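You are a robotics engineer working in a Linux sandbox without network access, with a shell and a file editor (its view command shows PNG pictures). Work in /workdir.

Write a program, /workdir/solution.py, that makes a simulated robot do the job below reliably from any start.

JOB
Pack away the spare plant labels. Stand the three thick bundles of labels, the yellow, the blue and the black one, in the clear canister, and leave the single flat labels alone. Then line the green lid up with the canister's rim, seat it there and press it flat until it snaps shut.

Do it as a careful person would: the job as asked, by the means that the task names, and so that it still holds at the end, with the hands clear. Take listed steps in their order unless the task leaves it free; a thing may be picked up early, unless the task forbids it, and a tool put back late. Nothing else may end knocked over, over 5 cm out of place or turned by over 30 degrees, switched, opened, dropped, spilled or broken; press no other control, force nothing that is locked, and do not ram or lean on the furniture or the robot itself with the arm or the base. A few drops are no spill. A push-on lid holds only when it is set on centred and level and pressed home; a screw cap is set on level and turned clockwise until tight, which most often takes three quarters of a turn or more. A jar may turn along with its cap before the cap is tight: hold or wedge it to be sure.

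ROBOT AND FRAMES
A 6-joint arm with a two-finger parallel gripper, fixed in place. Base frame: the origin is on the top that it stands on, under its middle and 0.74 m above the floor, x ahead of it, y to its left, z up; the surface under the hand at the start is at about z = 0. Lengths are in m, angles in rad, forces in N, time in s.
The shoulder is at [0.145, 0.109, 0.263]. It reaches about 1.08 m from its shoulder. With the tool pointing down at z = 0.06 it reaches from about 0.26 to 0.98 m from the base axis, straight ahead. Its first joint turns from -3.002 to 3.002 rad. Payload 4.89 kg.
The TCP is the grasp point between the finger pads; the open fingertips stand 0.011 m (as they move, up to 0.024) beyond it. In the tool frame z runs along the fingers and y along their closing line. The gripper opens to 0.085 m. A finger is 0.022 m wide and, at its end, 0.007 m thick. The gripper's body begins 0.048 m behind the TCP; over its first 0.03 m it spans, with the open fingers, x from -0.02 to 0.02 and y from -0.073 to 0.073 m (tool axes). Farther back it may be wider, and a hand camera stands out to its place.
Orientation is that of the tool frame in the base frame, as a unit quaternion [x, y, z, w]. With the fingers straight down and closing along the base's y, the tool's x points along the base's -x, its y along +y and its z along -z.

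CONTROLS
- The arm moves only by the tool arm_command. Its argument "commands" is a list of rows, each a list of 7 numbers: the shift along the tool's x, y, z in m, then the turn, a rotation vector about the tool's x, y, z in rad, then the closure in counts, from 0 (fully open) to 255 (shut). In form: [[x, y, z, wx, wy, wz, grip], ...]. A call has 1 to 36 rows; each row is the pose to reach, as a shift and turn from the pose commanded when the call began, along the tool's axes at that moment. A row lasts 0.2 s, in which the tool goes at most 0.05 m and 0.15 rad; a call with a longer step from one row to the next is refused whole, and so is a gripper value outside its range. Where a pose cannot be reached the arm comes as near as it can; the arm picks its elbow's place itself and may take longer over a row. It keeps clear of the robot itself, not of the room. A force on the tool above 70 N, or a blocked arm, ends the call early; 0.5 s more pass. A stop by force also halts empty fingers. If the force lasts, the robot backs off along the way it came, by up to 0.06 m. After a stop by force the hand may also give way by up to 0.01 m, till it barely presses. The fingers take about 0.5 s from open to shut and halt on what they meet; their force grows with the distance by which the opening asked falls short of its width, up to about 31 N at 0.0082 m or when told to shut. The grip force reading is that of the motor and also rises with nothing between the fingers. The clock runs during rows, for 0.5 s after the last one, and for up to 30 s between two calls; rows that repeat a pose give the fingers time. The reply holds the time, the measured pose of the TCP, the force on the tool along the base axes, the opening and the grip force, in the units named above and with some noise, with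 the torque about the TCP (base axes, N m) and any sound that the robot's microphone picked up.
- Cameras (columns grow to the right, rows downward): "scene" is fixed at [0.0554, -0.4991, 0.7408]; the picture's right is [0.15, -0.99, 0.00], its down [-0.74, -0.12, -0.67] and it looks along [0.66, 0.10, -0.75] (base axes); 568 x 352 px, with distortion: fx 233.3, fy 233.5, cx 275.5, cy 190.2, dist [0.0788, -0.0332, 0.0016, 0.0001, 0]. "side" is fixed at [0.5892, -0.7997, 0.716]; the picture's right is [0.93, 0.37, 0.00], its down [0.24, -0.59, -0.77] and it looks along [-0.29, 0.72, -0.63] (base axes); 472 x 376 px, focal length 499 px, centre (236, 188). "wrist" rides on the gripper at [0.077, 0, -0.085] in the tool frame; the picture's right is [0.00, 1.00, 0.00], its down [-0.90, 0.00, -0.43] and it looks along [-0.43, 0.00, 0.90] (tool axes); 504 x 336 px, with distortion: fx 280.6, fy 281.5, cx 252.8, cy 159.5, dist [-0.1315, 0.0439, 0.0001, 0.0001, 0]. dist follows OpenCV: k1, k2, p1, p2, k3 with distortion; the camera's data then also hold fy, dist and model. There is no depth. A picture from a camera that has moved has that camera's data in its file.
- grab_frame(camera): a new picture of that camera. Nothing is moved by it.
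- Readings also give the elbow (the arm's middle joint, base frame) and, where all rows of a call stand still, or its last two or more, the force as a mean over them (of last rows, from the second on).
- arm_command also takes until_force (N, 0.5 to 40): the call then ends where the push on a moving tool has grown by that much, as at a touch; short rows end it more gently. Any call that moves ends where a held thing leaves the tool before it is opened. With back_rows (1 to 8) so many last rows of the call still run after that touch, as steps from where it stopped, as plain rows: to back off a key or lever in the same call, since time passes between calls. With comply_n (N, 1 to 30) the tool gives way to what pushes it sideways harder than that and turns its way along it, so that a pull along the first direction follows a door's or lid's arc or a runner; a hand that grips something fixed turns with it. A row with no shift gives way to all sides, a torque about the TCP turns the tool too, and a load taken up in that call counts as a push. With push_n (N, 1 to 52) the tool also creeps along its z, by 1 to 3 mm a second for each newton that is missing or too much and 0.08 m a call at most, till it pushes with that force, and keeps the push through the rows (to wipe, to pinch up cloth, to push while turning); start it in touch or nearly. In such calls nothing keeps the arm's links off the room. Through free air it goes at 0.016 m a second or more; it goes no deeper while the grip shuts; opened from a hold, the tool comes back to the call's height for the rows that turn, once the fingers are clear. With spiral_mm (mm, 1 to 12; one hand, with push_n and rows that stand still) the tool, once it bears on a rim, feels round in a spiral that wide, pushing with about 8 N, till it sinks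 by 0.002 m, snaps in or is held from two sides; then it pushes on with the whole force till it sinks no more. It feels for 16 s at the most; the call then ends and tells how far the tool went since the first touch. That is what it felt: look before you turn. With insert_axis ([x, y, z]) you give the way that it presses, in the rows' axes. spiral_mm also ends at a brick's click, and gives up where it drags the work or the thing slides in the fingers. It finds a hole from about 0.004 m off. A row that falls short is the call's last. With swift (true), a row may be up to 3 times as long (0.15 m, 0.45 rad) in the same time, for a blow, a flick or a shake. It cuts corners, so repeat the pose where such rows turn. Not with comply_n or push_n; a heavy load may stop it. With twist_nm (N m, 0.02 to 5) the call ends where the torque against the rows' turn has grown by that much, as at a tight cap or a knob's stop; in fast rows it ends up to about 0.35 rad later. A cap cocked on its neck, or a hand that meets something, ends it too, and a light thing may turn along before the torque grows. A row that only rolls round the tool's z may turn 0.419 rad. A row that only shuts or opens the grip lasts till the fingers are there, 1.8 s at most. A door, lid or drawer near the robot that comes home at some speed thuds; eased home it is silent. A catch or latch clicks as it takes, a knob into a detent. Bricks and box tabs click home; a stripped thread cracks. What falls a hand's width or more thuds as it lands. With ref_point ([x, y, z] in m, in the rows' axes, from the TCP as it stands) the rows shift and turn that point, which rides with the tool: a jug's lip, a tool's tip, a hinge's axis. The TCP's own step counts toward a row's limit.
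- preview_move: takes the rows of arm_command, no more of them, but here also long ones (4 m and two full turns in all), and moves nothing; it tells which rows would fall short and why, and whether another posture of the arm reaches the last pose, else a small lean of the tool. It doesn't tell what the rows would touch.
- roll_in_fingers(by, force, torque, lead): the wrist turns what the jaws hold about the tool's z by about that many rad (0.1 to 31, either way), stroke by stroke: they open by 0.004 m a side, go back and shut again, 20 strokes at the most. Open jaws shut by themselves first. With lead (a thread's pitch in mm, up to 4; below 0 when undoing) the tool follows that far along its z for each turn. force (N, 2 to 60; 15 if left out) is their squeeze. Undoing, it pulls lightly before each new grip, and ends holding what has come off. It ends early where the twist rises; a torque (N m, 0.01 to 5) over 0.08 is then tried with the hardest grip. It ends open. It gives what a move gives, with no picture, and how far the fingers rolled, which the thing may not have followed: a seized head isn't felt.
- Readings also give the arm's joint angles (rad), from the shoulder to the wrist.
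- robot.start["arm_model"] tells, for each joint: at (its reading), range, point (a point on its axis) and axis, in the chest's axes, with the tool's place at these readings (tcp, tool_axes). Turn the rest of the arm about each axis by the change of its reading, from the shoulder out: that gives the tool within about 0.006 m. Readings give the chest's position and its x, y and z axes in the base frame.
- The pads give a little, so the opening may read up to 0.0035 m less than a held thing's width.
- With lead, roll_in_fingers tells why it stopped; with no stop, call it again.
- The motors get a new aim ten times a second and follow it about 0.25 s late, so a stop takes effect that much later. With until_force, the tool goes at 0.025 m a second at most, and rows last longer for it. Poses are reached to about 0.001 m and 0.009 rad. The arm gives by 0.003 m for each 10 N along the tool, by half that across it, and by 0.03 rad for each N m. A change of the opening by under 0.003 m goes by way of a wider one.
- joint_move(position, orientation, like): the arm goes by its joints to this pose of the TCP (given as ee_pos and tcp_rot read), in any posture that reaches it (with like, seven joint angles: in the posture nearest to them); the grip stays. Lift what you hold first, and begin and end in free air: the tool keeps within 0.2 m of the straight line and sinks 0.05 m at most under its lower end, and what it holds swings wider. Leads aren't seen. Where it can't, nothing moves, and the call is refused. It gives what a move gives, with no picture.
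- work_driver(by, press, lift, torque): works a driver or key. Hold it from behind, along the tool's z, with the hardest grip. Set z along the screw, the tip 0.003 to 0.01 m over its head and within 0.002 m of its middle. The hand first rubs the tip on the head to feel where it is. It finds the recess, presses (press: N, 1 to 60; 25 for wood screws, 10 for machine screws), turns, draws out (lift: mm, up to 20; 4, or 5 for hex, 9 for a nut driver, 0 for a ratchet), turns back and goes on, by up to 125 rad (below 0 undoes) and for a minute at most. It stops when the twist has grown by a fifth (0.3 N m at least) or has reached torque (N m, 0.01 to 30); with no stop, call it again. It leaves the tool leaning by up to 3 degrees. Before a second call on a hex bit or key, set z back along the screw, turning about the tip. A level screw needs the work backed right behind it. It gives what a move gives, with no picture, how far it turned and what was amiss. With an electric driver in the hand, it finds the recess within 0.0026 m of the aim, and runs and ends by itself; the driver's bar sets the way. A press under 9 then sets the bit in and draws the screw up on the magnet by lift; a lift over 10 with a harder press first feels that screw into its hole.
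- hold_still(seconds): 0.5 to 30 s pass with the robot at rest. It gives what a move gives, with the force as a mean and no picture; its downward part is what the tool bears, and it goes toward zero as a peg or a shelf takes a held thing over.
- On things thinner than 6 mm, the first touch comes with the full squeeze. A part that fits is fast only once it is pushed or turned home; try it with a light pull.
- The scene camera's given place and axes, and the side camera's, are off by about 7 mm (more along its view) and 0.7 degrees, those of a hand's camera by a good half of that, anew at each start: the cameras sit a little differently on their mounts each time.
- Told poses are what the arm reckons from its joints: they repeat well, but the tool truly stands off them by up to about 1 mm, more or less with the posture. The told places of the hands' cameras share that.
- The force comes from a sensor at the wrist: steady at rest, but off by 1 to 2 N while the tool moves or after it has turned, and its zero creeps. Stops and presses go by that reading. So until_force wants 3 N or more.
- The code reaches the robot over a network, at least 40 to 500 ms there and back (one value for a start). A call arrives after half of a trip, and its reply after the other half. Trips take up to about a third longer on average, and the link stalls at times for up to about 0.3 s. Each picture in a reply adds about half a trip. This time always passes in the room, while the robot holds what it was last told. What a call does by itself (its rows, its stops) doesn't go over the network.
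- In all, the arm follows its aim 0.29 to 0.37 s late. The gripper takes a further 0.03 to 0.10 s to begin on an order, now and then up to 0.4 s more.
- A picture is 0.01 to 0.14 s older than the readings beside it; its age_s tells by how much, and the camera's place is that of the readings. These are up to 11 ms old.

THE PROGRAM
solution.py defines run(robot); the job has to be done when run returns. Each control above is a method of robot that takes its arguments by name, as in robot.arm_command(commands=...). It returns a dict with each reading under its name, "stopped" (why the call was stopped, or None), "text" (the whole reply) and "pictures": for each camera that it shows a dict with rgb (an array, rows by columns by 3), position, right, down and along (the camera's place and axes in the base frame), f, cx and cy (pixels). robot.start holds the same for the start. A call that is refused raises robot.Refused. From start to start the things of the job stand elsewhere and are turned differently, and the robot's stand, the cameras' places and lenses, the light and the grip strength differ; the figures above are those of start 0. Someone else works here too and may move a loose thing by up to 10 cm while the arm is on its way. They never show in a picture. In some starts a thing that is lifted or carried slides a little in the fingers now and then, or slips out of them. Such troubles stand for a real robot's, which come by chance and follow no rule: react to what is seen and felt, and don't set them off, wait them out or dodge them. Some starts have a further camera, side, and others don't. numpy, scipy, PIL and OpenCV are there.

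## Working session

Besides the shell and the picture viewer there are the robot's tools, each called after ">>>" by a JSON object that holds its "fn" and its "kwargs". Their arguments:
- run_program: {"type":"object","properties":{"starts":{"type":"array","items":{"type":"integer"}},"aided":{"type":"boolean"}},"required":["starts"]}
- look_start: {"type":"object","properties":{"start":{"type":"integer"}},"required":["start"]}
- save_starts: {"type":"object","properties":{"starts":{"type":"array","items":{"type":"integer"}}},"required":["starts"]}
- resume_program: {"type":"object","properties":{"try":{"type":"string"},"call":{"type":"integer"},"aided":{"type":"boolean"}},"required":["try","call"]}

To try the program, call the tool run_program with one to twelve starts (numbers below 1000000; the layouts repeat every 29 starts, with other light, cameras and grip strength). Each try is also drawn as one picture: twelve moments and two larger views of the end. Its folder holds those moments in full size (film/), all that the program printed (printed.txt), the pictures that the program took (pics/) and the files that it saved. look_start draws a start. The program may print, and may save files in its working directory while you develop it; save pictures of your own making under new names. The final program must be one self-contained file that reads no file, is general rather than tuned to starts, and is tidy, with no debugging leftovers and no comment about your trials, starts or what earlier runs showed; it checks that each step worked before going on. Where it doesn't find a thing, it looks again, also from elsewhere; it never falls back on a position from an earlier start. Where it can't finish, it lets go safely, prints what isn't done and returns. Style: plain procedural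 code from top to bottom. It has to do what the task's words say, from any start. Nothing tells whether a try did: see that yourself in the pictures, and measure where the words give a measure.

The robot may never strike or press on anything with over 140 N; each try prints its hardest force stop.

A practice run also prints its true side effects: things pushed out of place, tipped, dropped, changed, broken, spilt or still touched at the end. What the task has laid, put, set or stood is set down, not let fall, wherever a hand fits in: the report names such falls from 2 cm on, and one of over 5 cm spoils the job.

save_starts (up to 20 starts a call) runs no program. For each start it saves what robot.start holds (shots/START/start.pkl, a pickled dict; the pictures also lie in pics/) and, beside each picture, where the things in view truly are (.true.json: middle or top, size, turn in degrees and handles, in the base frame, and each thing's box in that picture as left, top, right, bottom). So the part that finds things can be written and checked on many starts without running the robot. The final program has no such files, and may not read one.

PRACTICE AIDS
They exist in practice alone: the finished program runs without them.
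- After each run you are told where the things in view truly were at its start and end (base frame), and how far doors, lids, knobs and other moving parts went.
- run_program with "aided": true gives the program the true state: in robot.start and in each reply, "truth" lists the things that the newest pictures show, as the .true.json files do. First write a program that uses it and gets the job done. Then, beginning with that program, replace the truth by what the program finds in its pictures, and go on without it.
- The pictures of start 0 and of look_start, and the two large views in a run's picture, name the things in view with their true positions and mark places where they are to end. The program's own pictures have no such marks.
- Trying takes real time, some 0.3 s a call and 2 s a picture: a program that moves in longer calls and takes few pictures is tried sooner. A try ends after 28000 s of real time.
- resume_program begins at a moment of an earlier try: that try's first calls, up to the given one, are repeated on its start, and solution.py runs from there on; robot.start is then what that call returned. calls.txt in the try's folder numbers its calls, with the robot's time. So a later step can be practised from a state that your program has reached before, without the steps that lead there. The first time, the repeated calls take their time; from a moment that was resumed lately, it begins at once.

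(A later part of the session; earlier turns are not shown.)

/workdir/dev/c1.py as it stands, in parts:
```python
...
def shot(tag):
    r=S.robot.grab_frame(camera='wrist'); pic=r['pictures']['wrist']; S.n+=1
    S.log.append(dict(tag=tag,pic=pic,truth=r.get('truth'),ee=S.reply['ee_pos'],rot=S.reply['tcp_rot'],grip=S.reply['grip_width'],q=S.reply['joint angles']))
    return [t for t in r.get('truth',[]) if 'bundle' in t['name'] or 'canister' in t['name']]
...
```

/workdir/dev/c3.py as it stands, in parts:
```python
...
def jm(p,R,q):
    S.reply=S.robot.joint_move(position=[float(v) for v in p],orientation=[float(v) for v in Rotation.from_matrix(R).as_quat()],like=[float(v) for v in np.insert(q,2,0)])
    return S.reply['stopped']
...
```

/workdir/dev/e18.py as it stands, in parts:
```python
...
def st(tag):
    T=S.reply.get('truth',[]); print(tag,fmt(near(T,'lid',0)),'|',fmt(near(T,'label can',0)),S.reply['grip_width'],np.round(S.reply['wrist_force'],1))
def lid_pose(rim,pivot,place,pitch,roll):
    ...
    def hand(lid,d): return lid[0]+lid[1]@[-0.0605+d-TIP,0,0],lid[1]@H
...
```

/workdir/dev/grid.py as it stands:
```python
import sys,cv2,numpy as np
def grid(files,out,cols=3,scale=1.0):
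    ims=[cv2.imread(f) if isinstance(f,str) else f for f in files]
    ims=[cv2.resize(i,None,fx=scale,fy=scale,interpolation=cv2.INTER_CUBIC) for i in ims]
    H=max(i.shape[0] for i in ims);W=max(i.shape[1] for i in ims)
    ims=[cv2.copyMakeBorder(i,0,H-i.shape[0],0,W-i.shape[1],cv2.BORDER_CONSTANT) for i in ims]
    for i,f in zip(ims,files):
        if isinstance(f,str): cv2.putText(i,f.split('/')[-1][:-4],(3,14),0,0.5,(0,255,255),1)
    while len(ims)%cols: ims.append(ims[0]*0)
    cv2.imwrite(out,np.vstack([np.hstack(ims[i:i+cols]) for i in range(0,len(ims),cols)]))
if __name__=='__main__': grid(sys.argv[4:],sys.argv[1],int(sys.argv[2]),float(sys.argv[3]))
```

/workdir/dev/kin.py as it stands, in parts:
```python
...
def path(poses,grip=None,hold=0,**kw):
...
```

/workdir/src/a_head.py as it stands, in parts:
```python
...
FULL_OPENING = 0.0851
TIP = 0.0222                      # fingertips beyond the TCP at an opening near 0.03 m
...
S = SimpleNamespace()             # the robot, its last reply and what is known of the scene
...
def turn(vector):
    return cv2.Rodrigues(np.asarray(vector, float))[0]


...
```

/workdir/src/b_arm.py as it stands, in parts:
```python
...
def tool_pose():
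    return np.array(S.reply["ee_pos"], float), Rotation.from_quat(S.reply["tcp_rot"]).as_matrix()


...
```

View /workdir/out/a.png

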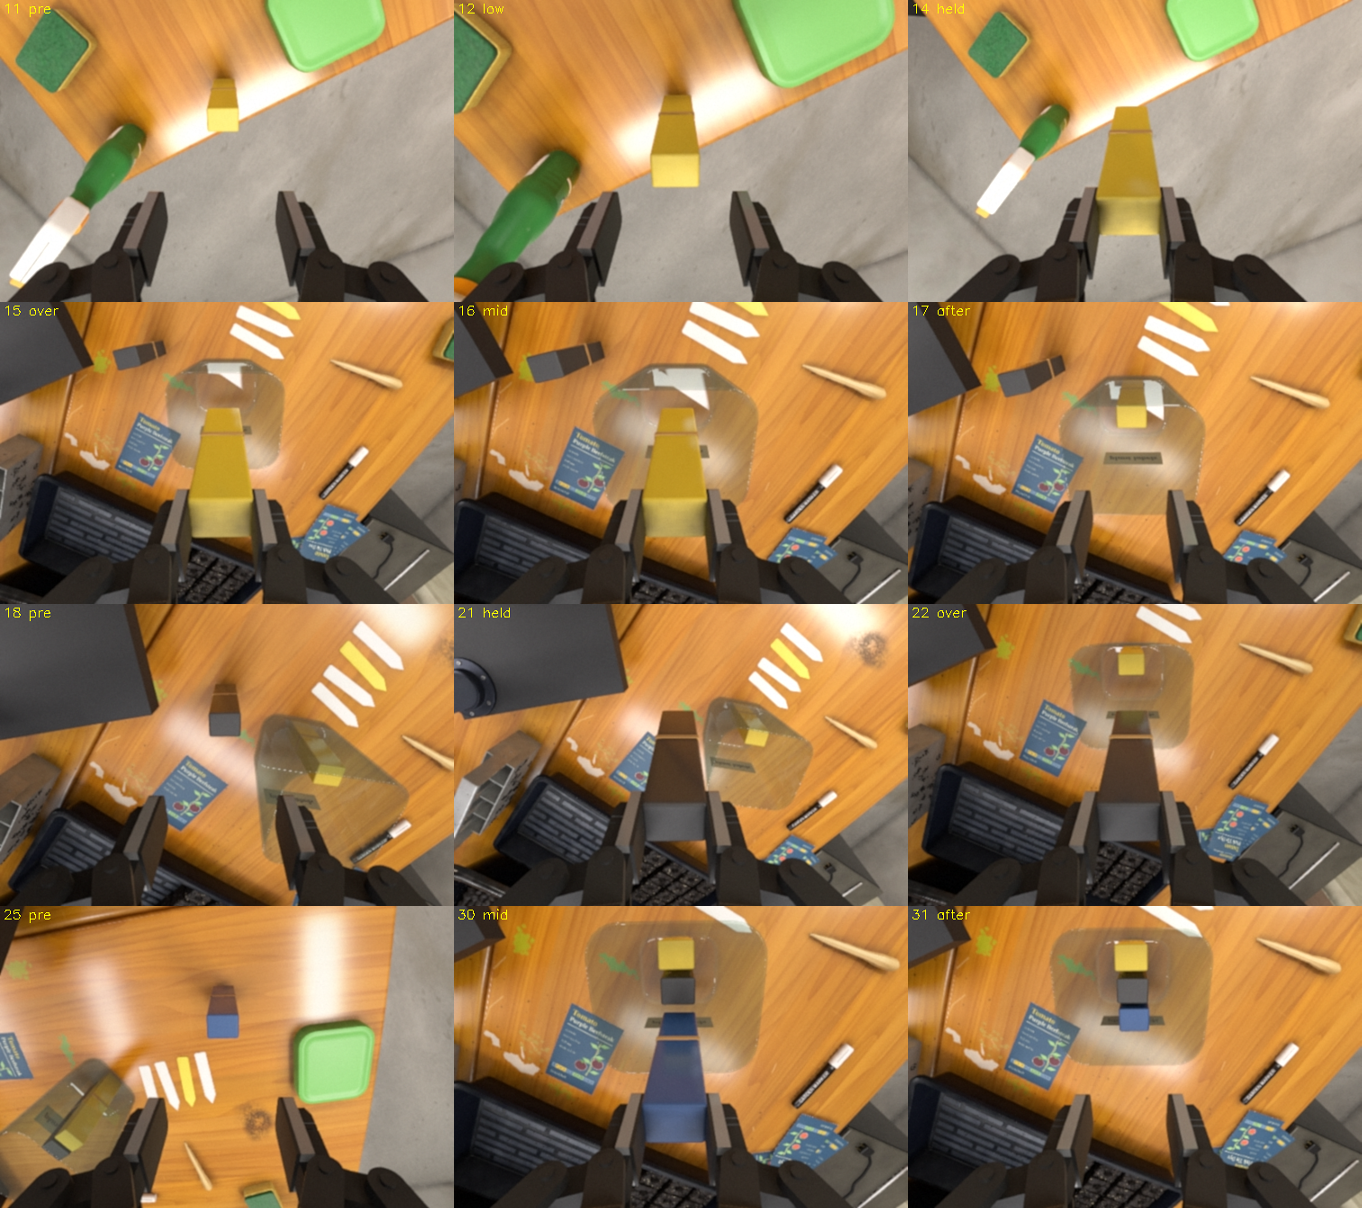

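```bash
cd /workdir; cat > src/c_cam.py <<'EOF'
# ---------------------------------------------------------------- wrist camera

def box_corners(low, high):
    return np.array([[x, y, z] for x in (low[0], high[0]) for y in (low[1], high[1]) for z in (low[2], high[2])])


def hand_parts(opening):
    """Corner sets of convex parts, in the tool frame, that cover the hand."""
    tip, half = TIP - 0.011 * (opening / FULL_OPENING) ** 4, opening / 2
    parts = [box_corners([-0.0375, -0.0375, -0.24], [0.0375, 0.0375, -0.075]),
             box_corners([-0.02, -0.045, -0.08], [0.02, 0.045, -0.048]),
             box_corners([-0.057, -0.025, -0.115], [0.1, 0.025, -0.075])]
    for side in ([1, 1, 1], [1, -1, 1]):
        pad = box_corners([-0.011, half, tip - 0.038], [0.011, half + 0.007, tip])
        back = box_corners([-0.009, half, tip - 0.038], [0.009, half + 0.013, tip - 0.007])
        link = np.vstack([box_corners([-0.0135, half + 0.004, tip - 0.042], [0.0135, half + 0.018, tip - 0.032]),
                          box_corners([-0.0135, 0.01, tip - 0.085], [0.0135, half + 0.038, tip - 0.055])])
        parts += [pad * side, back * side, link * side]
    return parts


def make_view(picture, tool, opening):
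    view = SimpleNamespace(
        rgb=cv2.GaussianBlur(picture["rgb"].astype(np.float32), (0, 0), 0.7), tool=tool,
        place=np.array(picture["position"], float), dist=np.array(picture.get("dist", np.zeros(5)), float),
        axes=np.column_stack([picture["right"], picture["down"], picture["along"]]),
        focal=np.array([picture["f"], picture.get("fy", picture["f"])]),
        centre=np.array([picture["cx"], picture["cy"]]))
    view.free = np.ones(view.rgb.shape[:2], np.uint8)
    for part in hand_parts(opening)[3:]:
        paint(view.free, view, part @ tool[1].T + tool[0], 0)
    view.free = cv2.erode(view.free, np.ones((13, 13), np.uint8), borderValue=1)
    return view


def look():
    S.reply = S.robot.arm_command(commands=[[0.0] * 6 + [S.grip]])
    picture = S.robot.grab_frame(camera="wrist")["pictures"]["wrist"]
    return make_view(picture, tool_pose(), S.reply["grip_width"])


def camera(view, mount=None):
    """Place and axes of the camera, corrected for how it sits on its mount."""
    mount = S.mount if mount is None else mount
    return view.place + view.axes @ mount[:3], view.axes @ turn(mount[3:])


def project(view, points):
    """Pixels of points; those far outside the lens's field are put off the picture."""
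    place, axes = camera(view)
    local = (points - place) @ axes
    depth = np.maximum(local[..., 2], 1e-4)
    x, y = local[..., 0] / depth, local[..., 1] / depth
    k1, k2, p1, p2, k3 = view.dist
    r2 = np.minimum(x * x + y * y, 2.0)
    gain = 1 + r2 * (k1 + r2 * (k2 + r2 * k3))
    bent = np.stack([x * gain + 2 * p1 * x * y + p2 * (r2 + 2 * x * x),
                     y * gain + 2 * p2 * x * y + p1 * (r2 + 2 * y * y)], -1)
    return np.clip(bent * view.focal + view.centre, -5000, 5000)


def sample(image, pixels, nearest=False):
    flat = pixels.reshape(-1, 2).astype(np.float32)
    padded = np.resize(flat, (len(flat) // 1024 + 1, 1024, 2))
    values = cv2.remap(image, padded, None, cv2.INTER_NEAREST if nearest else cv2.INTER_LINEAR)
    return values.reshape(-1, *image.shape[2:])[:len(flat)].reshape(pixels.shape[:-1] + image.shape[2:])


def visible(view, pixels):
    height, width = view.free.shape
    inside = (pixels > 2).all(-1) & (pixels < [width - 3, height - 3]).all(-1)
    return inside & (sample(view.free, pixels, nearest=True) > 0)


def paint(image, view, corners, value):
    """Fill the picture of a convex thing."""
    cv2.fillConvexPoly(image, cv2.convexHull(np.rint(project(view, corners)).astype(np.int32)), value)


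def plane_grid(cell, z=0.0, low=(-0.15, -0.95), high=(1.0, 0.85)):
    x, y = np.meshgrid(np.arange(low[0], high[0], cell), np.arange(low[1], high[1], cell), indexing="ij")
    return np.stack([x, y, np.full_like(x, z)], -1)


def table_matches(views):
    """Pairs of sight lines, in their cameras' axes, that meet the same spot of the table."""
    grid, maps, matches = plane_grid(0.002), [], []
    for view in views:
        pixels = project(view, grid)
        grey = np.log(sample(view.rgb, pixels).sum(-1) + 30)
        detail = cv2.GaussianBlur(grey, (0, 0), 1.0) - cv2.GaussianBlur(grey, (0, 0), 5.0)
        seen = cv2.erode(visible(view, pixels).astype(np.uint8), np.ones((25, 25), np.uint8))
        maps.append(((128 + 120 * np.tanh(detail * 8)).astype(np.uint8), seen))
    flow = dict(winSize=(19, 19), maxLevel=2)
    for i, (first, seen_first) in enumerate(maps):
        for j, (second, seen_second) in enumerate(maps[:i]):
            a = cv2.goodFeaturesToTrack(first, 150, 0.03, 8, mask=seen_first & seen_second, blockSize=9)
            if a is None:
                continue
            b, found, _ = cv2.calcOpticalFlowPyrLK(first, second, a, None, **flow)
            again = cv2.calcOpticalFlowPyrLK(second, first, b, None, **flow)[0]
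            good = (found[:, 0] > 0) & (np.linalg.norm(again - a, axis=-1)[:, 0] < 0.3)
            good &= np.linalg.norm(b - a, axis=-1)[:, 0] < 14
            pair = []
            for view, cells in ((views[i], a), (views[j], b)):
                place, axes = camera(view)
                spots = grid[0, 0] + 0.002 * np.c_[cells[good, 0, ::-1], np.zeros(good.sum())]
                pair.append((view, (spots - place) @ axes))
            matches.append(pair)
    return matches


def calibrate(views):
    """Find how the camera sits on its mount: all views must agree on the table's pattern."""
    def spots(view, rays, mount):
        place, axes = camera(view, mount)
        rays = rays @ axes.T
        return place[:2] - rays[:, :2] * place[2] / rays[:, 2:]

    def misfit(mount):
        gaps = [(spots(*a, mount) - spots(*b, mount)).ravel() for a, b in matches]
        return np.concatenate(gaps + [mount * np.repeat([0.15, 0.1], 3)]) * 1000

    for scales in ((4.0, 1.5), (0.7,)):
        matches = table_matches(views)
        for scale in scales:
            S.mount = least_squares(misfit, S.mount, loss="cauchy", f_scale=scale, x_scale=0.003).x


EOF
cat > dev/h.py <<'EOF'
import pickle,glob,sys,time,os
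sys.path.insert(0,'/workdir/dev')
for f in sorted(glob.glob('/workdir/src/*.py')): exec(compile(open(f).read(),f,'exec'))
from grid import grid as montage
RUNS=sorted(glob.glob('/workdir/runs/018_*')+glob.glob('/workdir/runs/025_*'),key=lambda r:int(r.split('start')[1]))
def load(run,cal=True):
    L=pickle.load(open(run+'/log.pkl','rb')); S.mount=np.zeros(6)
    if cal and os.path.exists(run+'/mount.npy'): S.mount=np.load(run+'/mount.npy')
    V=[]
    for l in L:
        v=make_view(l['pic'],(np.array(l['ee']),Rotation.from_quat(l['rot']).as_matrix()),l['grip']); v.tag=l['tag']; v.truth=l['truth']; v.raw=l['pic']['rgb']; V.append(v)
    return V
def truths(V,name):
    out=[]
    for v in V:
        for t in v.truth or []:
            if name in t['name'] and all(np.linalg.norm(np.array(t['centre'])-o['centre'])>0.01 for o in out): out.append(t)
    return out
def bgr(v): return np.ascontiguousarray(v.raw[...,::-1])
np.set_printoptions(suppress=True,linewidth=200)
EOF
cat > dev/t1.py <<'EOF'
exec(open('/workdir/dev/h.py').read())
for run in RUNS:
    V=load(run,False); sv=[v for v in V if v.tag=='survey']; t=time.time()
    calibrate(sv); m1=S.mount.copy(); t=time.time()-t
    calibrate(sv+[v for v in V if v.tag in('pre',)][:3]); m2=S.mount.copy(); np.save(run+'/mount.npy',m2)
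    f=lambda m: np.r_[m[:3]*1000,np.degrees(m[3:])].round(2)
    print(run[-7:],f(m2),f(m1-m2),round(t,1))
ims=[]
for v in (V[0],V[11],V[14],V[17]):
    im=bgr(v); im[v.free==0]+=60; ims.append(im)
montage(ims,'out/a.png',2,0.9)
EOF
python3 dev/t1.py
```

```text
_start0 [-0.75  4.06  2.03 -0.32  0.38 -0.28] [ 1.77  3.65  0.26  0.33 -0.14 -0.07] 1.9
_start2 [ 2.27  6.13 -0.07  0.13 -0.21  0.07] [ 0.22  4.9  -1.14  0.4  -0.02  0.  ] 1.8
_start3 [ 0.15 -0.46  1.8   0.17  0.1   0.07] [ 0.46  1.99 -0.18  0.17 -0.04 -0.01] 2.0
_start4 [-2.93  0.29 -3.6   0.27  0.1  -0.04] [ 0.31  2.29 -0.5   0.19 -0.02 -0.03] 2.0
_start5 [ 3.08  2.03 -1.63 -0.27  0.02  0.08] [ 0.61  2.64 -0.11  0.23 -0.05 -0.02] 2.1
_start6 [ 3.36  4.22  2.23  0.73 -0.17  0.08] [ 0.37  1.31 -0.32  0.1  -0.03 -0.02] 1.9
_start7 [ 1.17  4.38 -4.91  0.15  0.24  0.13] [ 0.08  1.29 -0.21  0.1  -0.01 -0.01] 2.0
_start8 [ 3.94 -4.91  4.6   0.19  0.05  0.21] [-0.07  1.28 -0.44  0.11  0.01  0.01] 2.1
_start9 [-1.59 -1.97  1.24 -0.07  0.16 -0.05] [ 0.71  1.62  0.11  0.15 -0.06 -0.01] 2.1
start10 [ 1.72  6.35  1.84 -0.14 -0.21 -0.37] [ 0.73  2.75 -0.02  0.25 -0.06 -0.04] 2.0
start12 [ 1.15  2.06  4.42 -0.11  0.17 -0.63] [ 0.77  0.69  0.45  0.06 -0.06 -0.03] 2.0
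start16 [-1.02  3.61  4.77 -0.14  0.23 -0.17] [ 0.56  4.09 -0.72  0.36 -0.05 -0.02] 2.1
start18 [ 1.52  0.14 -0.19  0.19 -0.32 -0.06] [ 0.19  0.33 -0.11  0.02 -0.01 -0.01] 2.0
start20 [ 1.14  0.28 10.08 -0.13  0.06  0.4 ] [ 1.27  1.51  0.72  0.16 -0.11 -0.07] 1.9
start23 [-4.41  2.94 -7.69  0.04  0.18  0.48] [ 2.42  1.25 -0.1   0.1  -0.2  -0.08] 2.0
start24 [ 3.17  0.74  0.23  0.53 -0.2  -0.16] [ 1.2   1.84  0.4   0.18 -0.1  -0.04] 1.9
```

View /workdir/out/a.png

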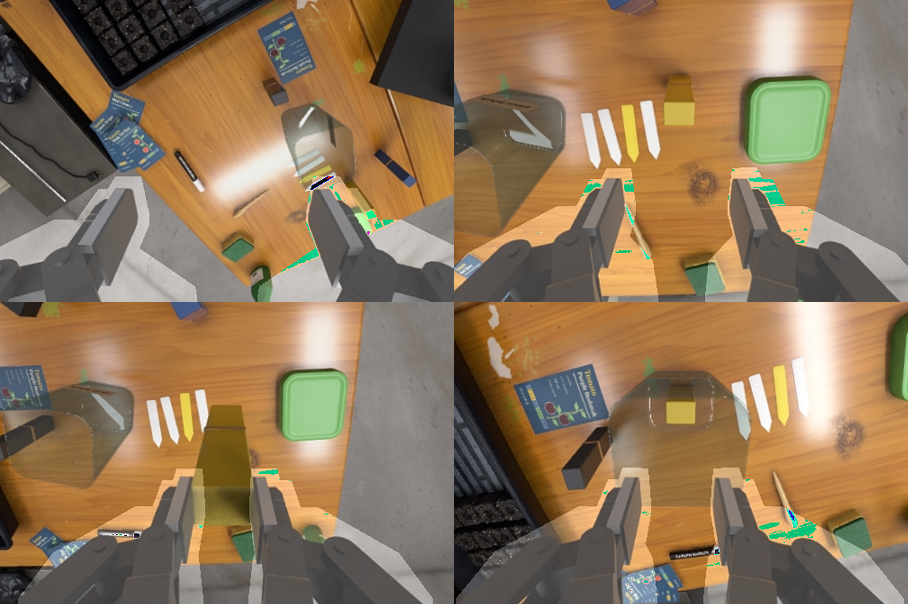

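```bash
cd /workdir; ls; ls src dev; cat src/a_head.py src/b_arm.py src/c_cam.py
```

```text
dev
out
pics
runs
shots
solution.py
src
start0
dev:
base.py
c1.py
c2.py
c3.py
e1.py
e10.py
e11.py
e12.py
e13.py
e14.py
e15.py
e16.py
e17.py
e18.py
e2.py
e3.py
e4.py
e5.py
e6.py
e7.py
e8.py
e9.py
grid.py
h.py
hook.py
kin.py
list.py
list2.py
mont.py
mont2.py
show.py
t.py
t1.py

src:
a_head.py
b_arm.py
c_cam.py
"""Stand three bundles of plant labels in a clear canister, then seat its lid and snap it shut."""
from types import SimpleNamespace

import cv2
import numpy as np
from scipy import ndimage
from scipy.optimize import least_squares
from scipy.spatial.transform import Rotation

UP = np.array([0.0, 0.0, 1.0])
BUNDLE = np.array([0.025, 0.031, 0.138])
CANISTER = np.array([0.124, 0.112, 0.184])
LID = np.array([0.133, 0.121, 0.027])
FULL_OPENING = 0.0851
TIP = 0.0222                      # fingertips beyond the TCP at an opening near 0.03 m
SHUT_TIP = 0.024
CAMERA_IN_TOOL = np.array([0.077, 0.0, -0.085])
TRAVEL_Z = 0.38

S = SimpleNamespace()             # the robot, its last reply and what is known of the scene


class Trouble(Exception):
    """A step cannot be finished."""


# ---------------------------------------------------------------- geometry

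def wrap(angle, period=2 * np.pi):
    return (angle + period / 2) % period - period / 2


def heading(angle):
    return np.array([np.cos(angle), np.sin(angle), 0.0])


def bearing(vector):
    return np.arctan2(vector[1], vector[0])


def turn(vector):
    return cv2.Rodrigues(np.asarray(vector, float))[0]


def turn_vector(R):
    return Rotation.from_matrix(R).as_rotvec()


def at_height(point, z):
    return np.array([point[0], point[1], z])


def pointing_down(yaw):
    """Fingers down; the camera looks along yaw and the jaws close across it."""
    return np.column_stack([-heading(yaw), heading(yaw + np.pi / 2), -UP])


# ---------------------------------------------------------------- arm

JOINTS = [0, 1, 3, 4, 5, 6]       # the readings that belong to real joints


def load_arm_model(start):
    model, chest = start["arm_model"], np.array(start["chest position"])
    axes = np.array(model["axis"])[JOINTS]
    S.arm = SimpleNamespace(
        zero=np.array(model["at"])[JOINTS], limits=np.array(model["range"])[JOINTS],
        points=np.array(model["point"])[JOINTS] + chest,
        axes=axes / np.linalg.norm(axes, axis=1, keepdims=True),
        tcp=np.array(model["tcp"]) + chest,
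        tool=Rotation.from_matrix(np.array(model["tool_axes"]).T).as_matrix())


def forward(q):
    """Tool place and axes, and each joint's point and axis, at joint angles q."""
    R, shift, points, axes = np.eye(3), np.zeros(3), [], []
    for point, axis, angle in zip(S.arm.points, S.arm.axes, q - S.arm.zero):
        points.append(R @ point + shift)
        axes.append(R @ axis)
        Q = turn(axis * angle)
        shift, R = shift + R @ (point - Q @ point), R @ Q
    return R @ S.arm.tcp + shift, R @ S.arm.tool, np.array(points), np.array(axes)


def inverse(p, R, seed):
    """Joint angles near seed that reach the pose, or None."""
    q = np.array(seed, float)
    for _ in range(40):
        place, tool, points, axes = forward(q)
        error = np.r_[p - place, 0.3 * turn_vector(R @ tool.T)]
        if np.linalg.norm(error) < 2e-4:
            middle = S.arm.limits.mean(1)
            q = wrap(q - middle) + middle
            inside = (q > S.arm.limits[:, 0] + 0.04) & (q < S.arm.limits[:, 1] - 0.04)
            return q if inside.all() else None
        J = np.vstack([np.cross(axes, place - points).T, 0.3 * axes.T])
        step = np.linalg.solve(J.T @ J + 1e-5 * np.eye(6), J.T @ error)
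        q += step / max(1.0, np.abs(step).max() / 0.5)
    return None


def overhand(p, R):
    """Joint angles of the usual posture, with the hand hanging from the wrist."""
    base = bearing(p) - 0.3
    return inverse(p, R, [base, 0.2, 1.5, 1.3, np.pi / 2, wrap(base - bearing(-R[:, 0]))])


def joints():
    return np.array(S.reply["joint angles"])[JOINTS]


def tool_pose():
    return np.array(S.reply["ee_pos"], float), Rotation.from_quat(S.reply["tcp_rot"]).as_matrix()


def follow(poses, rest=1, **options):
    """Run through the poses, one a row. Returns why the arm stopped early, or None."""
    poses = list(poses) + [poses[-1]] * rest
    while poses:
        p0, R0 = tool_pose()
        rows = [[*map(float, R0.T @ (p - p0)), *map(float, turn_vector(R0.T @ R)), S.grip]
                for p, R in poses[:36]]
        S.reply = S.robot.arm_command(commands=rows, **options)
        if S.reply["stopped"]:
            return S.reply["stopped"]
        poses = poses[36:]
    return None


def line(start, end, step=0.03, swing=0.1):
    (p0, R0), (p1, R1) = start, end
    w = turn_vector(R0.T @ R1)
    n = int(max(np.linalg.norm(p1 - p0) / step, np.linalg.norm(w) / swing)) + 1
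    return [(p0 + (p1 - p0) * k / n, R0 @ turn(w * k / n)) for k in range(1, n + 1)]


def move(p, R=None, step=0.03, **options):
    now = tool_pose()
    return follow(line(now, (np.array(p, float), now[1] if R is None else R), step), **options)


def arc(q_goal, step=0.035, swing=0.11):
    """Poses on the way to q_goal: round the base at an even height, turning as the joints do."""
    q0 = joints()
    ends = np.array([[np.hypot(*p[:2]), bearing(p), p[2]] for p in (forward(q0)[0], forward(q_goal)[0])])
    poses, last = [], tool_pose()
    for share in np.linspace(0, 1, 201)[1:]:
        radius, angle, z = ends[0] + share * (ends[1] - ends[0])
        p, R = radius * heading(angle) + z * UP, forward(q0 + share * (q_goal - q0))[1]
        if np.linalg.norm(p - last[0]) > step or np.linalg.norm(turn_vector(last[1].T @ R)) > swing:
            poses.append((p, R))
            last = p, R
    return poses


def travel(p, R, q_goal=None):
    """Cross the table above everything on it, then come down on the pose."""
    high = at_height(p, max(p[2], TRAVEL_Z))
    q_goal = overhand(high, R) if q_goal is None else inverse(high, R, q_goal)
    if q_goal is None:
        raise Trouble("a pose is out of reach")
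    here = tool_pose()[0]
    stopped = move(at_height(here, TRAVEL_Z)) if here[2] < TRAVEL_Z - 0.01 else None
    stopped = stopped or follow(arc(q_goal) + [(high, R)])
    return stopped or move(p, R)


def set_grip(opening):
    """Open the jaws to this width, or shut them with 0. Returns the width reached."""
    S.grip = int(round(255 * (1 - opening / FULL_OPENING)))
    S.reply = S.robot.arm_command(commands=[[0.0] * 6 + [S.grip]] * 4)
    return S.reply["grip_width"]


# ---------------------------------------------------------------- wrist camera

def box_corners(low, high):
    return np.array([[x, y, z] for x in (low[0], high[0]) for y in (low[1], high[1]) for z in (low[2], high[2])])


def hand_parts(opening):
    """Corner sets of convex parts, in the tool frame, that cover the hand."""
    tip, half = TIP - 0.011 * (opening / FULL_OPENING) ** 4, opening / 2
    parts = [box_corners([-0.0375, -0.0375, -0.24], [0.0375, 0.0375, -0.075]),
             box_corners([-0.02, -0.045, -0.08], [0.02, 0.045, -0.048]),
             box_corners([-0.057, -0.025, -0.115], [0.1, 0.025, -0.075])]
    for side in ([1, 1, 1], [1, -1, 1]):
        pad = box_corners([-0.011, half, tip - 0.038], [0.011, half + 0.007, tip])
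        back = box_corners([-0.009, half, tip - 0.038], [0.009, half + 0.013, tip - 0.007])
        link = np.vstack([box_corners([-0.0135, half + 0.004, tip - 0.042], [0.0135, half + 0.018, tip - 0.032]),
                          box_corners([-0.0135, 0.01, tip - 0.085], [0.0135, half + 0.038, tip - 0.055])])
        parts += [pad * side, back * side, link * side]
    return parts


def make_view(picture, tool, opening):
    view = SimpleNamespace(
        rgb=cv2.GaussianBlur(picture["rgb"].astype(np.float32), (0, 0), 0.7), tool=tool,
        place=np.array(picture["position"], float), dist=np.array(picture.get("dist", np.zeros(5)), float),
        axes=np.column_stack([picture["right"], picture["down"], picture["along"]]),
        focal=np.array([picture["f"], picture.get("fy", picture["f"])]),
        centre=np.array([picture["cx"], picture["cy"]]))
    view.free = np.ones(view.rgb.shape[:2], np.uint8)
    for part in hand_parts(opening)[3:]:
        paint(view.free, view, part @ tool[1].T + tool[0], 0)
    view.free = cv2.erode(view.free, np.ones((13, 13), np.uint8), borderValue=1)
    return view


def look():
    S.reply = S.robot.arm_command(commands=[[0.0] * 6 + [S.grip]])
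    picture = S.robot.grab_frame(camera="wrist")["pictures"]["wrist"]
    return make_view(picture, tool_pose(), S.reply["grip_width"])


def camera(view, mount=None):
    """Place and axes of the camera, corrected for how it sits on its mount."""
    mount = S.mount if mount is None else mount
    return view.place + view.axes @ mount[:3], view.axes @ turn(mount[3:])


def project(view, points):
    """Pixels of points; those far outside the lens's field are put off the picture."""
    place, axes = camera(view)
    local = (points - place) @ axes
    depth = np.maximum(local[..., 2], 1e-4)
    x, y = local[..., 0] / depth, local[..., 1] / depth
    k1, k2, p1, p2, k3 = view.dist
    r2 = np.minimum(x * x + y * y, 2.0)
    gain = 1 + r2 * (k1 + r2 * (k2 + r2 * k3))
    bent = np.stack([x * gain + 2 * p1 * x * y + p2 * (r2 + 2 * x * x),
                     y * gain + 2 * p2 * x * y + p1 * (r2 + 2 * y * y)], -1)
    return np.clip(bent * view.focal + view.centre, -5000, 5000)


def sample(image, pixels, nearest=False):
    flat = pixels.reshape(-1, 2).astype(np.float32)
    padded = np.resize(flat, (len(flat) // 1024 + 1, 1024, 2))
    values = cv2.remap(image, padded, None, cv2.INTER_NEAREST if nearest else cv2.INTER_LINEAR)
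    return values.reshape(-1, *image.shape[2:])[:len(flat)].reshape(pixels.shape[:-1] + image.shape[2:])


def visible(view, pixels):
    height, width = view.free.shape
    inside = (pixels > 2).all(-1) & (pixels < [width - 3, height - 3]).all(-1)
    return inside & (sample(view.free, pixels, nearest=True) > 0)


def paint(image, view, corners, value):
    """Fill the picture of a convex thing."""
    cv2.fillConvexPoly(image, cv2.convexHull(np.rint(project(view, corners)).astype(np.int32)), value)


def plane_grid(cell, z=0.0, low=(-0.15, -0.95), high=(1.0, 0.85)):
    x, y = np.meshgrid(np.arange(low[0], high[0], cell), np.arange(low[1], high[1], cell), indexing="ij")
    return np.stack([x, y, np.full_like(x, z)], -1)


def table_matches(views):
    """Pairs of sight lines, in their cameras' axes, that meet the same spot of the table."""
    grid, maps, matches = plane_grid(0.002), [], []
    for view in views:
        pixels = project(view, grid)
        grey = np.log(sample(view.rgb, pixels).sum(-1) + 30)
        detail = cv2.GaussianBlur(grey, (0, 0), 1.0) - cv2.GaussianBlur(grey, (0, 0), 5.0)
        seen = cv2.erode(visible(view, pixels).astype(np.uint8), np.ones((25, 25), np.uint8))
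        maps.append(((128 + 120 * np.tanh(detail * 8)).astype(np.uint8), seen))
    flow = dict(winSize=(19, 19), maxLevel=2)
    for i, (first, seen_first) in enumerate(maps):
        for j, (second, seen_second) in enumerate(maps[:i]):
            a = cv2.goodFeaturesToTrack(first, 150, 0.03, 8, mask=seen_first & seen_second, blockSize=9)
            if a is None:
                continue
            b, found, _ = cv2.calcOpticalFlowPyrLK(first, second, a, None, **flow)
            again = cv2.calcOpticalFlowPyrLK(second, first, b, None, **flow)[0]
            good = (found[:, 0] > 0) & (np.linalg.norm(again - a, axis=-1)[:, 0] < 0.3)
            good &= np.linalg.norm(b - a, axis=-1)[:, 0] < 14
            pair = []
            for view, cells in ((views[i], a), (views[j], b)):
                place, axes = camera(view)
                spots = grid[0, 0] + 0.002 * np.c_[cells[good, 0, ::-1], np.zeros(good.sum())]
                pair.append((view, (spots - place) @ axes))
            matches.append(pair)
    return matches


def calibrate(views):
    """Find how the camera sits on its mount: all views must agree on the table's pattern."""
    def spots(view, rays, mount):
        place, axes = camera(view, mount)
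        rays = rays @ axes.T
        return place[:2] - rays[:, :2] * place[2] / rays[:, 2:]

    def misfit(mount):
        gaps = [(spots(*a, mount) - spots(*b, mount)).ravel() for a, b in matches]
        return np.concatenate(gaps + [mount * np.repeat([0.15, 0.1], 3)]) * 1000

    for scales in ((4.0, 1.5), (0.7,)):
        matches = table_matches(views)
        for scale in scales:
            S.mount = least_squares(misfit, S.mount, loss="cauchy", f_scale=scale, x_scale=0.003).x
```

```bash
cd /workdir; cat dev/h.py dev/t1.py dev/c1.py
```

```text
import pickle,glob,sys,time,os
sys.path.insert(0,'/workdir/dev')
for f in sorted(glob.glob('/workdir/src/*.py')): exec(compile(open(f).read(),f,'exec'))
from grid import grid as montage
RUNS=sorted(glob.glob('/workdir/runs/018_*')+glob.glob('/workdir/runs/025_*'),key=lambda r:int(r.split('start')[1]))
def load(run,cal=True):
    L=pickle.load(open(run+'/log.pkl','rb')); S.mount=np.zeros(6)
    if cal and os.path.exists(run+'/mount.npy'): S.mount=np.load(run+'/mount.npy')
    V=[]
    for l in L:
        v=make_view(l['pic'],(np.array(l['ee']),Rotation.from_quat(l['rot']).as_matrix()),l['grip']); v.tag=l['tag']; v.truth=l['truth']; v.raw=l['pic']['rgb']; V.append(v)
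    return V
def truths(V,name):
    out=[]
    for v in V:
        for t in v.truth or []:
            if name in t['name'] and all(np.linalg.norm(np.array(t['centre'])-o['centre'])>0.01 for o in out): out.append(t)
    return out
def bgr(v): return np.ascontiguousarray(v.raw[...,::-1])
np.set_printoptions(suppress=True,linewidth=200)
exec(open('/workdir/dev/h.py').read())
for run in RUNS:
    V=load(run,False); sv=[v for v in V if v.tag=='survey']; t=time.time()
    calibrate(sv); m1=S.mount.copy(); t=time.time()-t
    calibrate(sv+[v for v in V if v.tag in('pre',)][:3]); m2=S.mount.copy(); np.save(run+'/mount.npy',m2)
    f=lambda m: np.r_[m[:3]*1000,np.degrees(m[3:])].round(2)
    print(run[-7:],f(m2),f(m1-m2),round(t,1))
ims=[]
for v in (V[0],V[11],V[14],V[17]):
    im=bgr(v); im[v.free==0]+=60; ims.append(im)
montage(ims,'out/a.png',2,0.9)
import pickle
def shot(tag):
    r=S.robot.grab_frame(camera='wrist'); pic=r['pictures']['wrist']; S.n+=1
    S.log.append(dict(tag=tag,pic=pic,truth=r.get('truth'),ee=S.reply['ee_pos'],rot=S.reply['tcp_rot'],grip=S.reply['grip_width'],q=S.reply['joint angles']))
    return [t for t in r.get('truth',[]) if 'bundle' in t['name'] or 'canister' in t['name']]
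def near(T,name,c):
    T=[t for t in T if name in t['name']]
    return min(T,key=lambda t:np.linalg.norm(np.array(t['centre'])-c)) if T else None
def fmt(t): return t and '%.3f %.3f %.3f y%d t%d'%(*t['centre'],t['yaw'],t['tilt'])
def survey():
    T=[]
    for look,azs in ((1,(-78,-53,-28,-3,22)),(-1,(65,40,15,-10,-35,-55))):
        for az in np.radians(azs):
            R=pointing_down(az+look*np.pi/2)
            s=travel(0.55*heading(az)+0.6*UP-R@CAMERA_IN_TOOL,R)
            if s: print('survey',s[:60])
            for t in shot('survey'):
                if all(np.linalg.norm(np.array(t['centre'])-o['centre'])>0.01 for o in T): T.append(t)
    return T
def clear(p,R,can,others):
    pts=np.array([[x,y,z] for x in(-.018,.018) for y,z in((-.066,-.035),(.066,-.035),(-.04,.02),(.04,.02))])@R.T+p
    loc=(pts-can['centre'])@turn(UP*np.radians(can['yaw']))
    d=np.linalg.norm(np.maximum(np.abs(loc[:,:2])-[.04,.034],0),axis=1)-.022
    return d.min()
def work():
    T=survey()
    can=near(T,'label can',0); bs=[t for t in T if 'bundle' in t['name']]
    slots=[(-.015,-.030),(.012,-.001),(.032,.0285)]
    for b in bs:
        if b['tilt']>20: print('lying',b); continue
        for k in range(3):
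            c=np.array(b['centre']); opts=[]
            for yaw in np.radians(b['yaw'])+np.array([0,np.pi]):
                R=pointing_down(yaw); q=overhand(at_height(c,0.15),R)
                if q is not None: opts.append((abs(q[5]),yaw))
            R=pointing_down(min(opts)[1])
            if clear(at_height(c,.1485),R,can,[])<0.004: print('blocked',fmt(b),fmt(can)); b=None; break
            set_grip(0.055)
            travel(at_height(c,0.28),R); b1=near(shot('pre'),'bundle',c)
            if np.linalg.norm(b1['centre']-c)>0.003: print('moved at pre',fmt(b),fmt(b1)); b=b1; continue
            move(at_height(c,0.19),R); b1=near(shot('low'),'bundle',c)
            if np.linalg.norm(b1['centre']-c)>0.003: print('moved at low',fmt(b),fmt(b1)); b=b1; continue
            break
        if b is None: continue
        move(at_height(c,0.1485),R,step=0.015); e=tool_pose()[0]-at_height(c,0.1485); w=set_grip(0); shot('grasp')
        s=move(at_height(c,TRAVEL_Z),R); h=near(shot('held'),'bundle',tool_pose()[0]-0.08*UP)
        def rel(h): p,Q=tool_pose(); return np.round(1000*Q.T@(h['centre']-p)).astype(int),h['tilt']
        if s: print('lift',s[:50],S.reply['ee_pos'],fmt(h)); set_grip(0.06); continue
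        r0=rel(h)
        for k in range(3):
            cc=np.array(can['centre']); yaw=np.radians(can['yaw'])+np.pi/2
            if k==0 and len(slots)==3: ref=bearing(cc)
            yaw=ref+wrap(yaw-ref,np.pi); ref=yaw; u=heading(yaw); R=pointing_down(yaw)
            s=travel(at_height(cc+u*slots[0][0],TRAVEL_Z-0.02),R); T=shot('over'); c1=near(T,'label can',0)
            if s or np.linalg.norm(c1['centre']-cc)<0.003: break
            print('can moved',fmt(can),fmt(c1)); can=c1
        h=near(T,'bundle',tool_pose()[0]-0.08*UP)
        if s: print('carry',s[:50],S.reply['ee_pos'],fmt(h)); set_grip(0.06); continue
        r1=rel(h); a,z=slots.pop(0)
        s=move(at_height(cc+u*a,0.28),R,step=0.02); T=shot('mid'); r2=rel(near(T,'bundle',tool_pose()[0]-0.08*UP))
        s=s or follow(line(tool_pose(),(at_height(cc+u*(a+z)/2,0.20),R),0.015)+line((at_height(cc+u*(a+z)/2,0.20),R),(at_height(cc+u*z,0.175),R),0.005))
        s2=move(at_height(cc+u*z,0.14),R,step=0.003,until_force=5); zt=S.reply['ee_pos'][2]
        set_grip(0.038); move(at_height(tool_pose()[0],0.30),step=0.02); T=shot('after')
        print(*r0,*r1,*r2,s and s[:40] or '',zt,near(T,'bundle',cc+u*z)['tilt'])
def run(robot):
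    S.robot,S.reply,S.grip,S.n,S.log=robot,robot.start,0,0,[]
    load_arm_model(robot.start)
    try:
        work()
    finally: pickle.dump(S.log,open('log.pkl','wb'))
```

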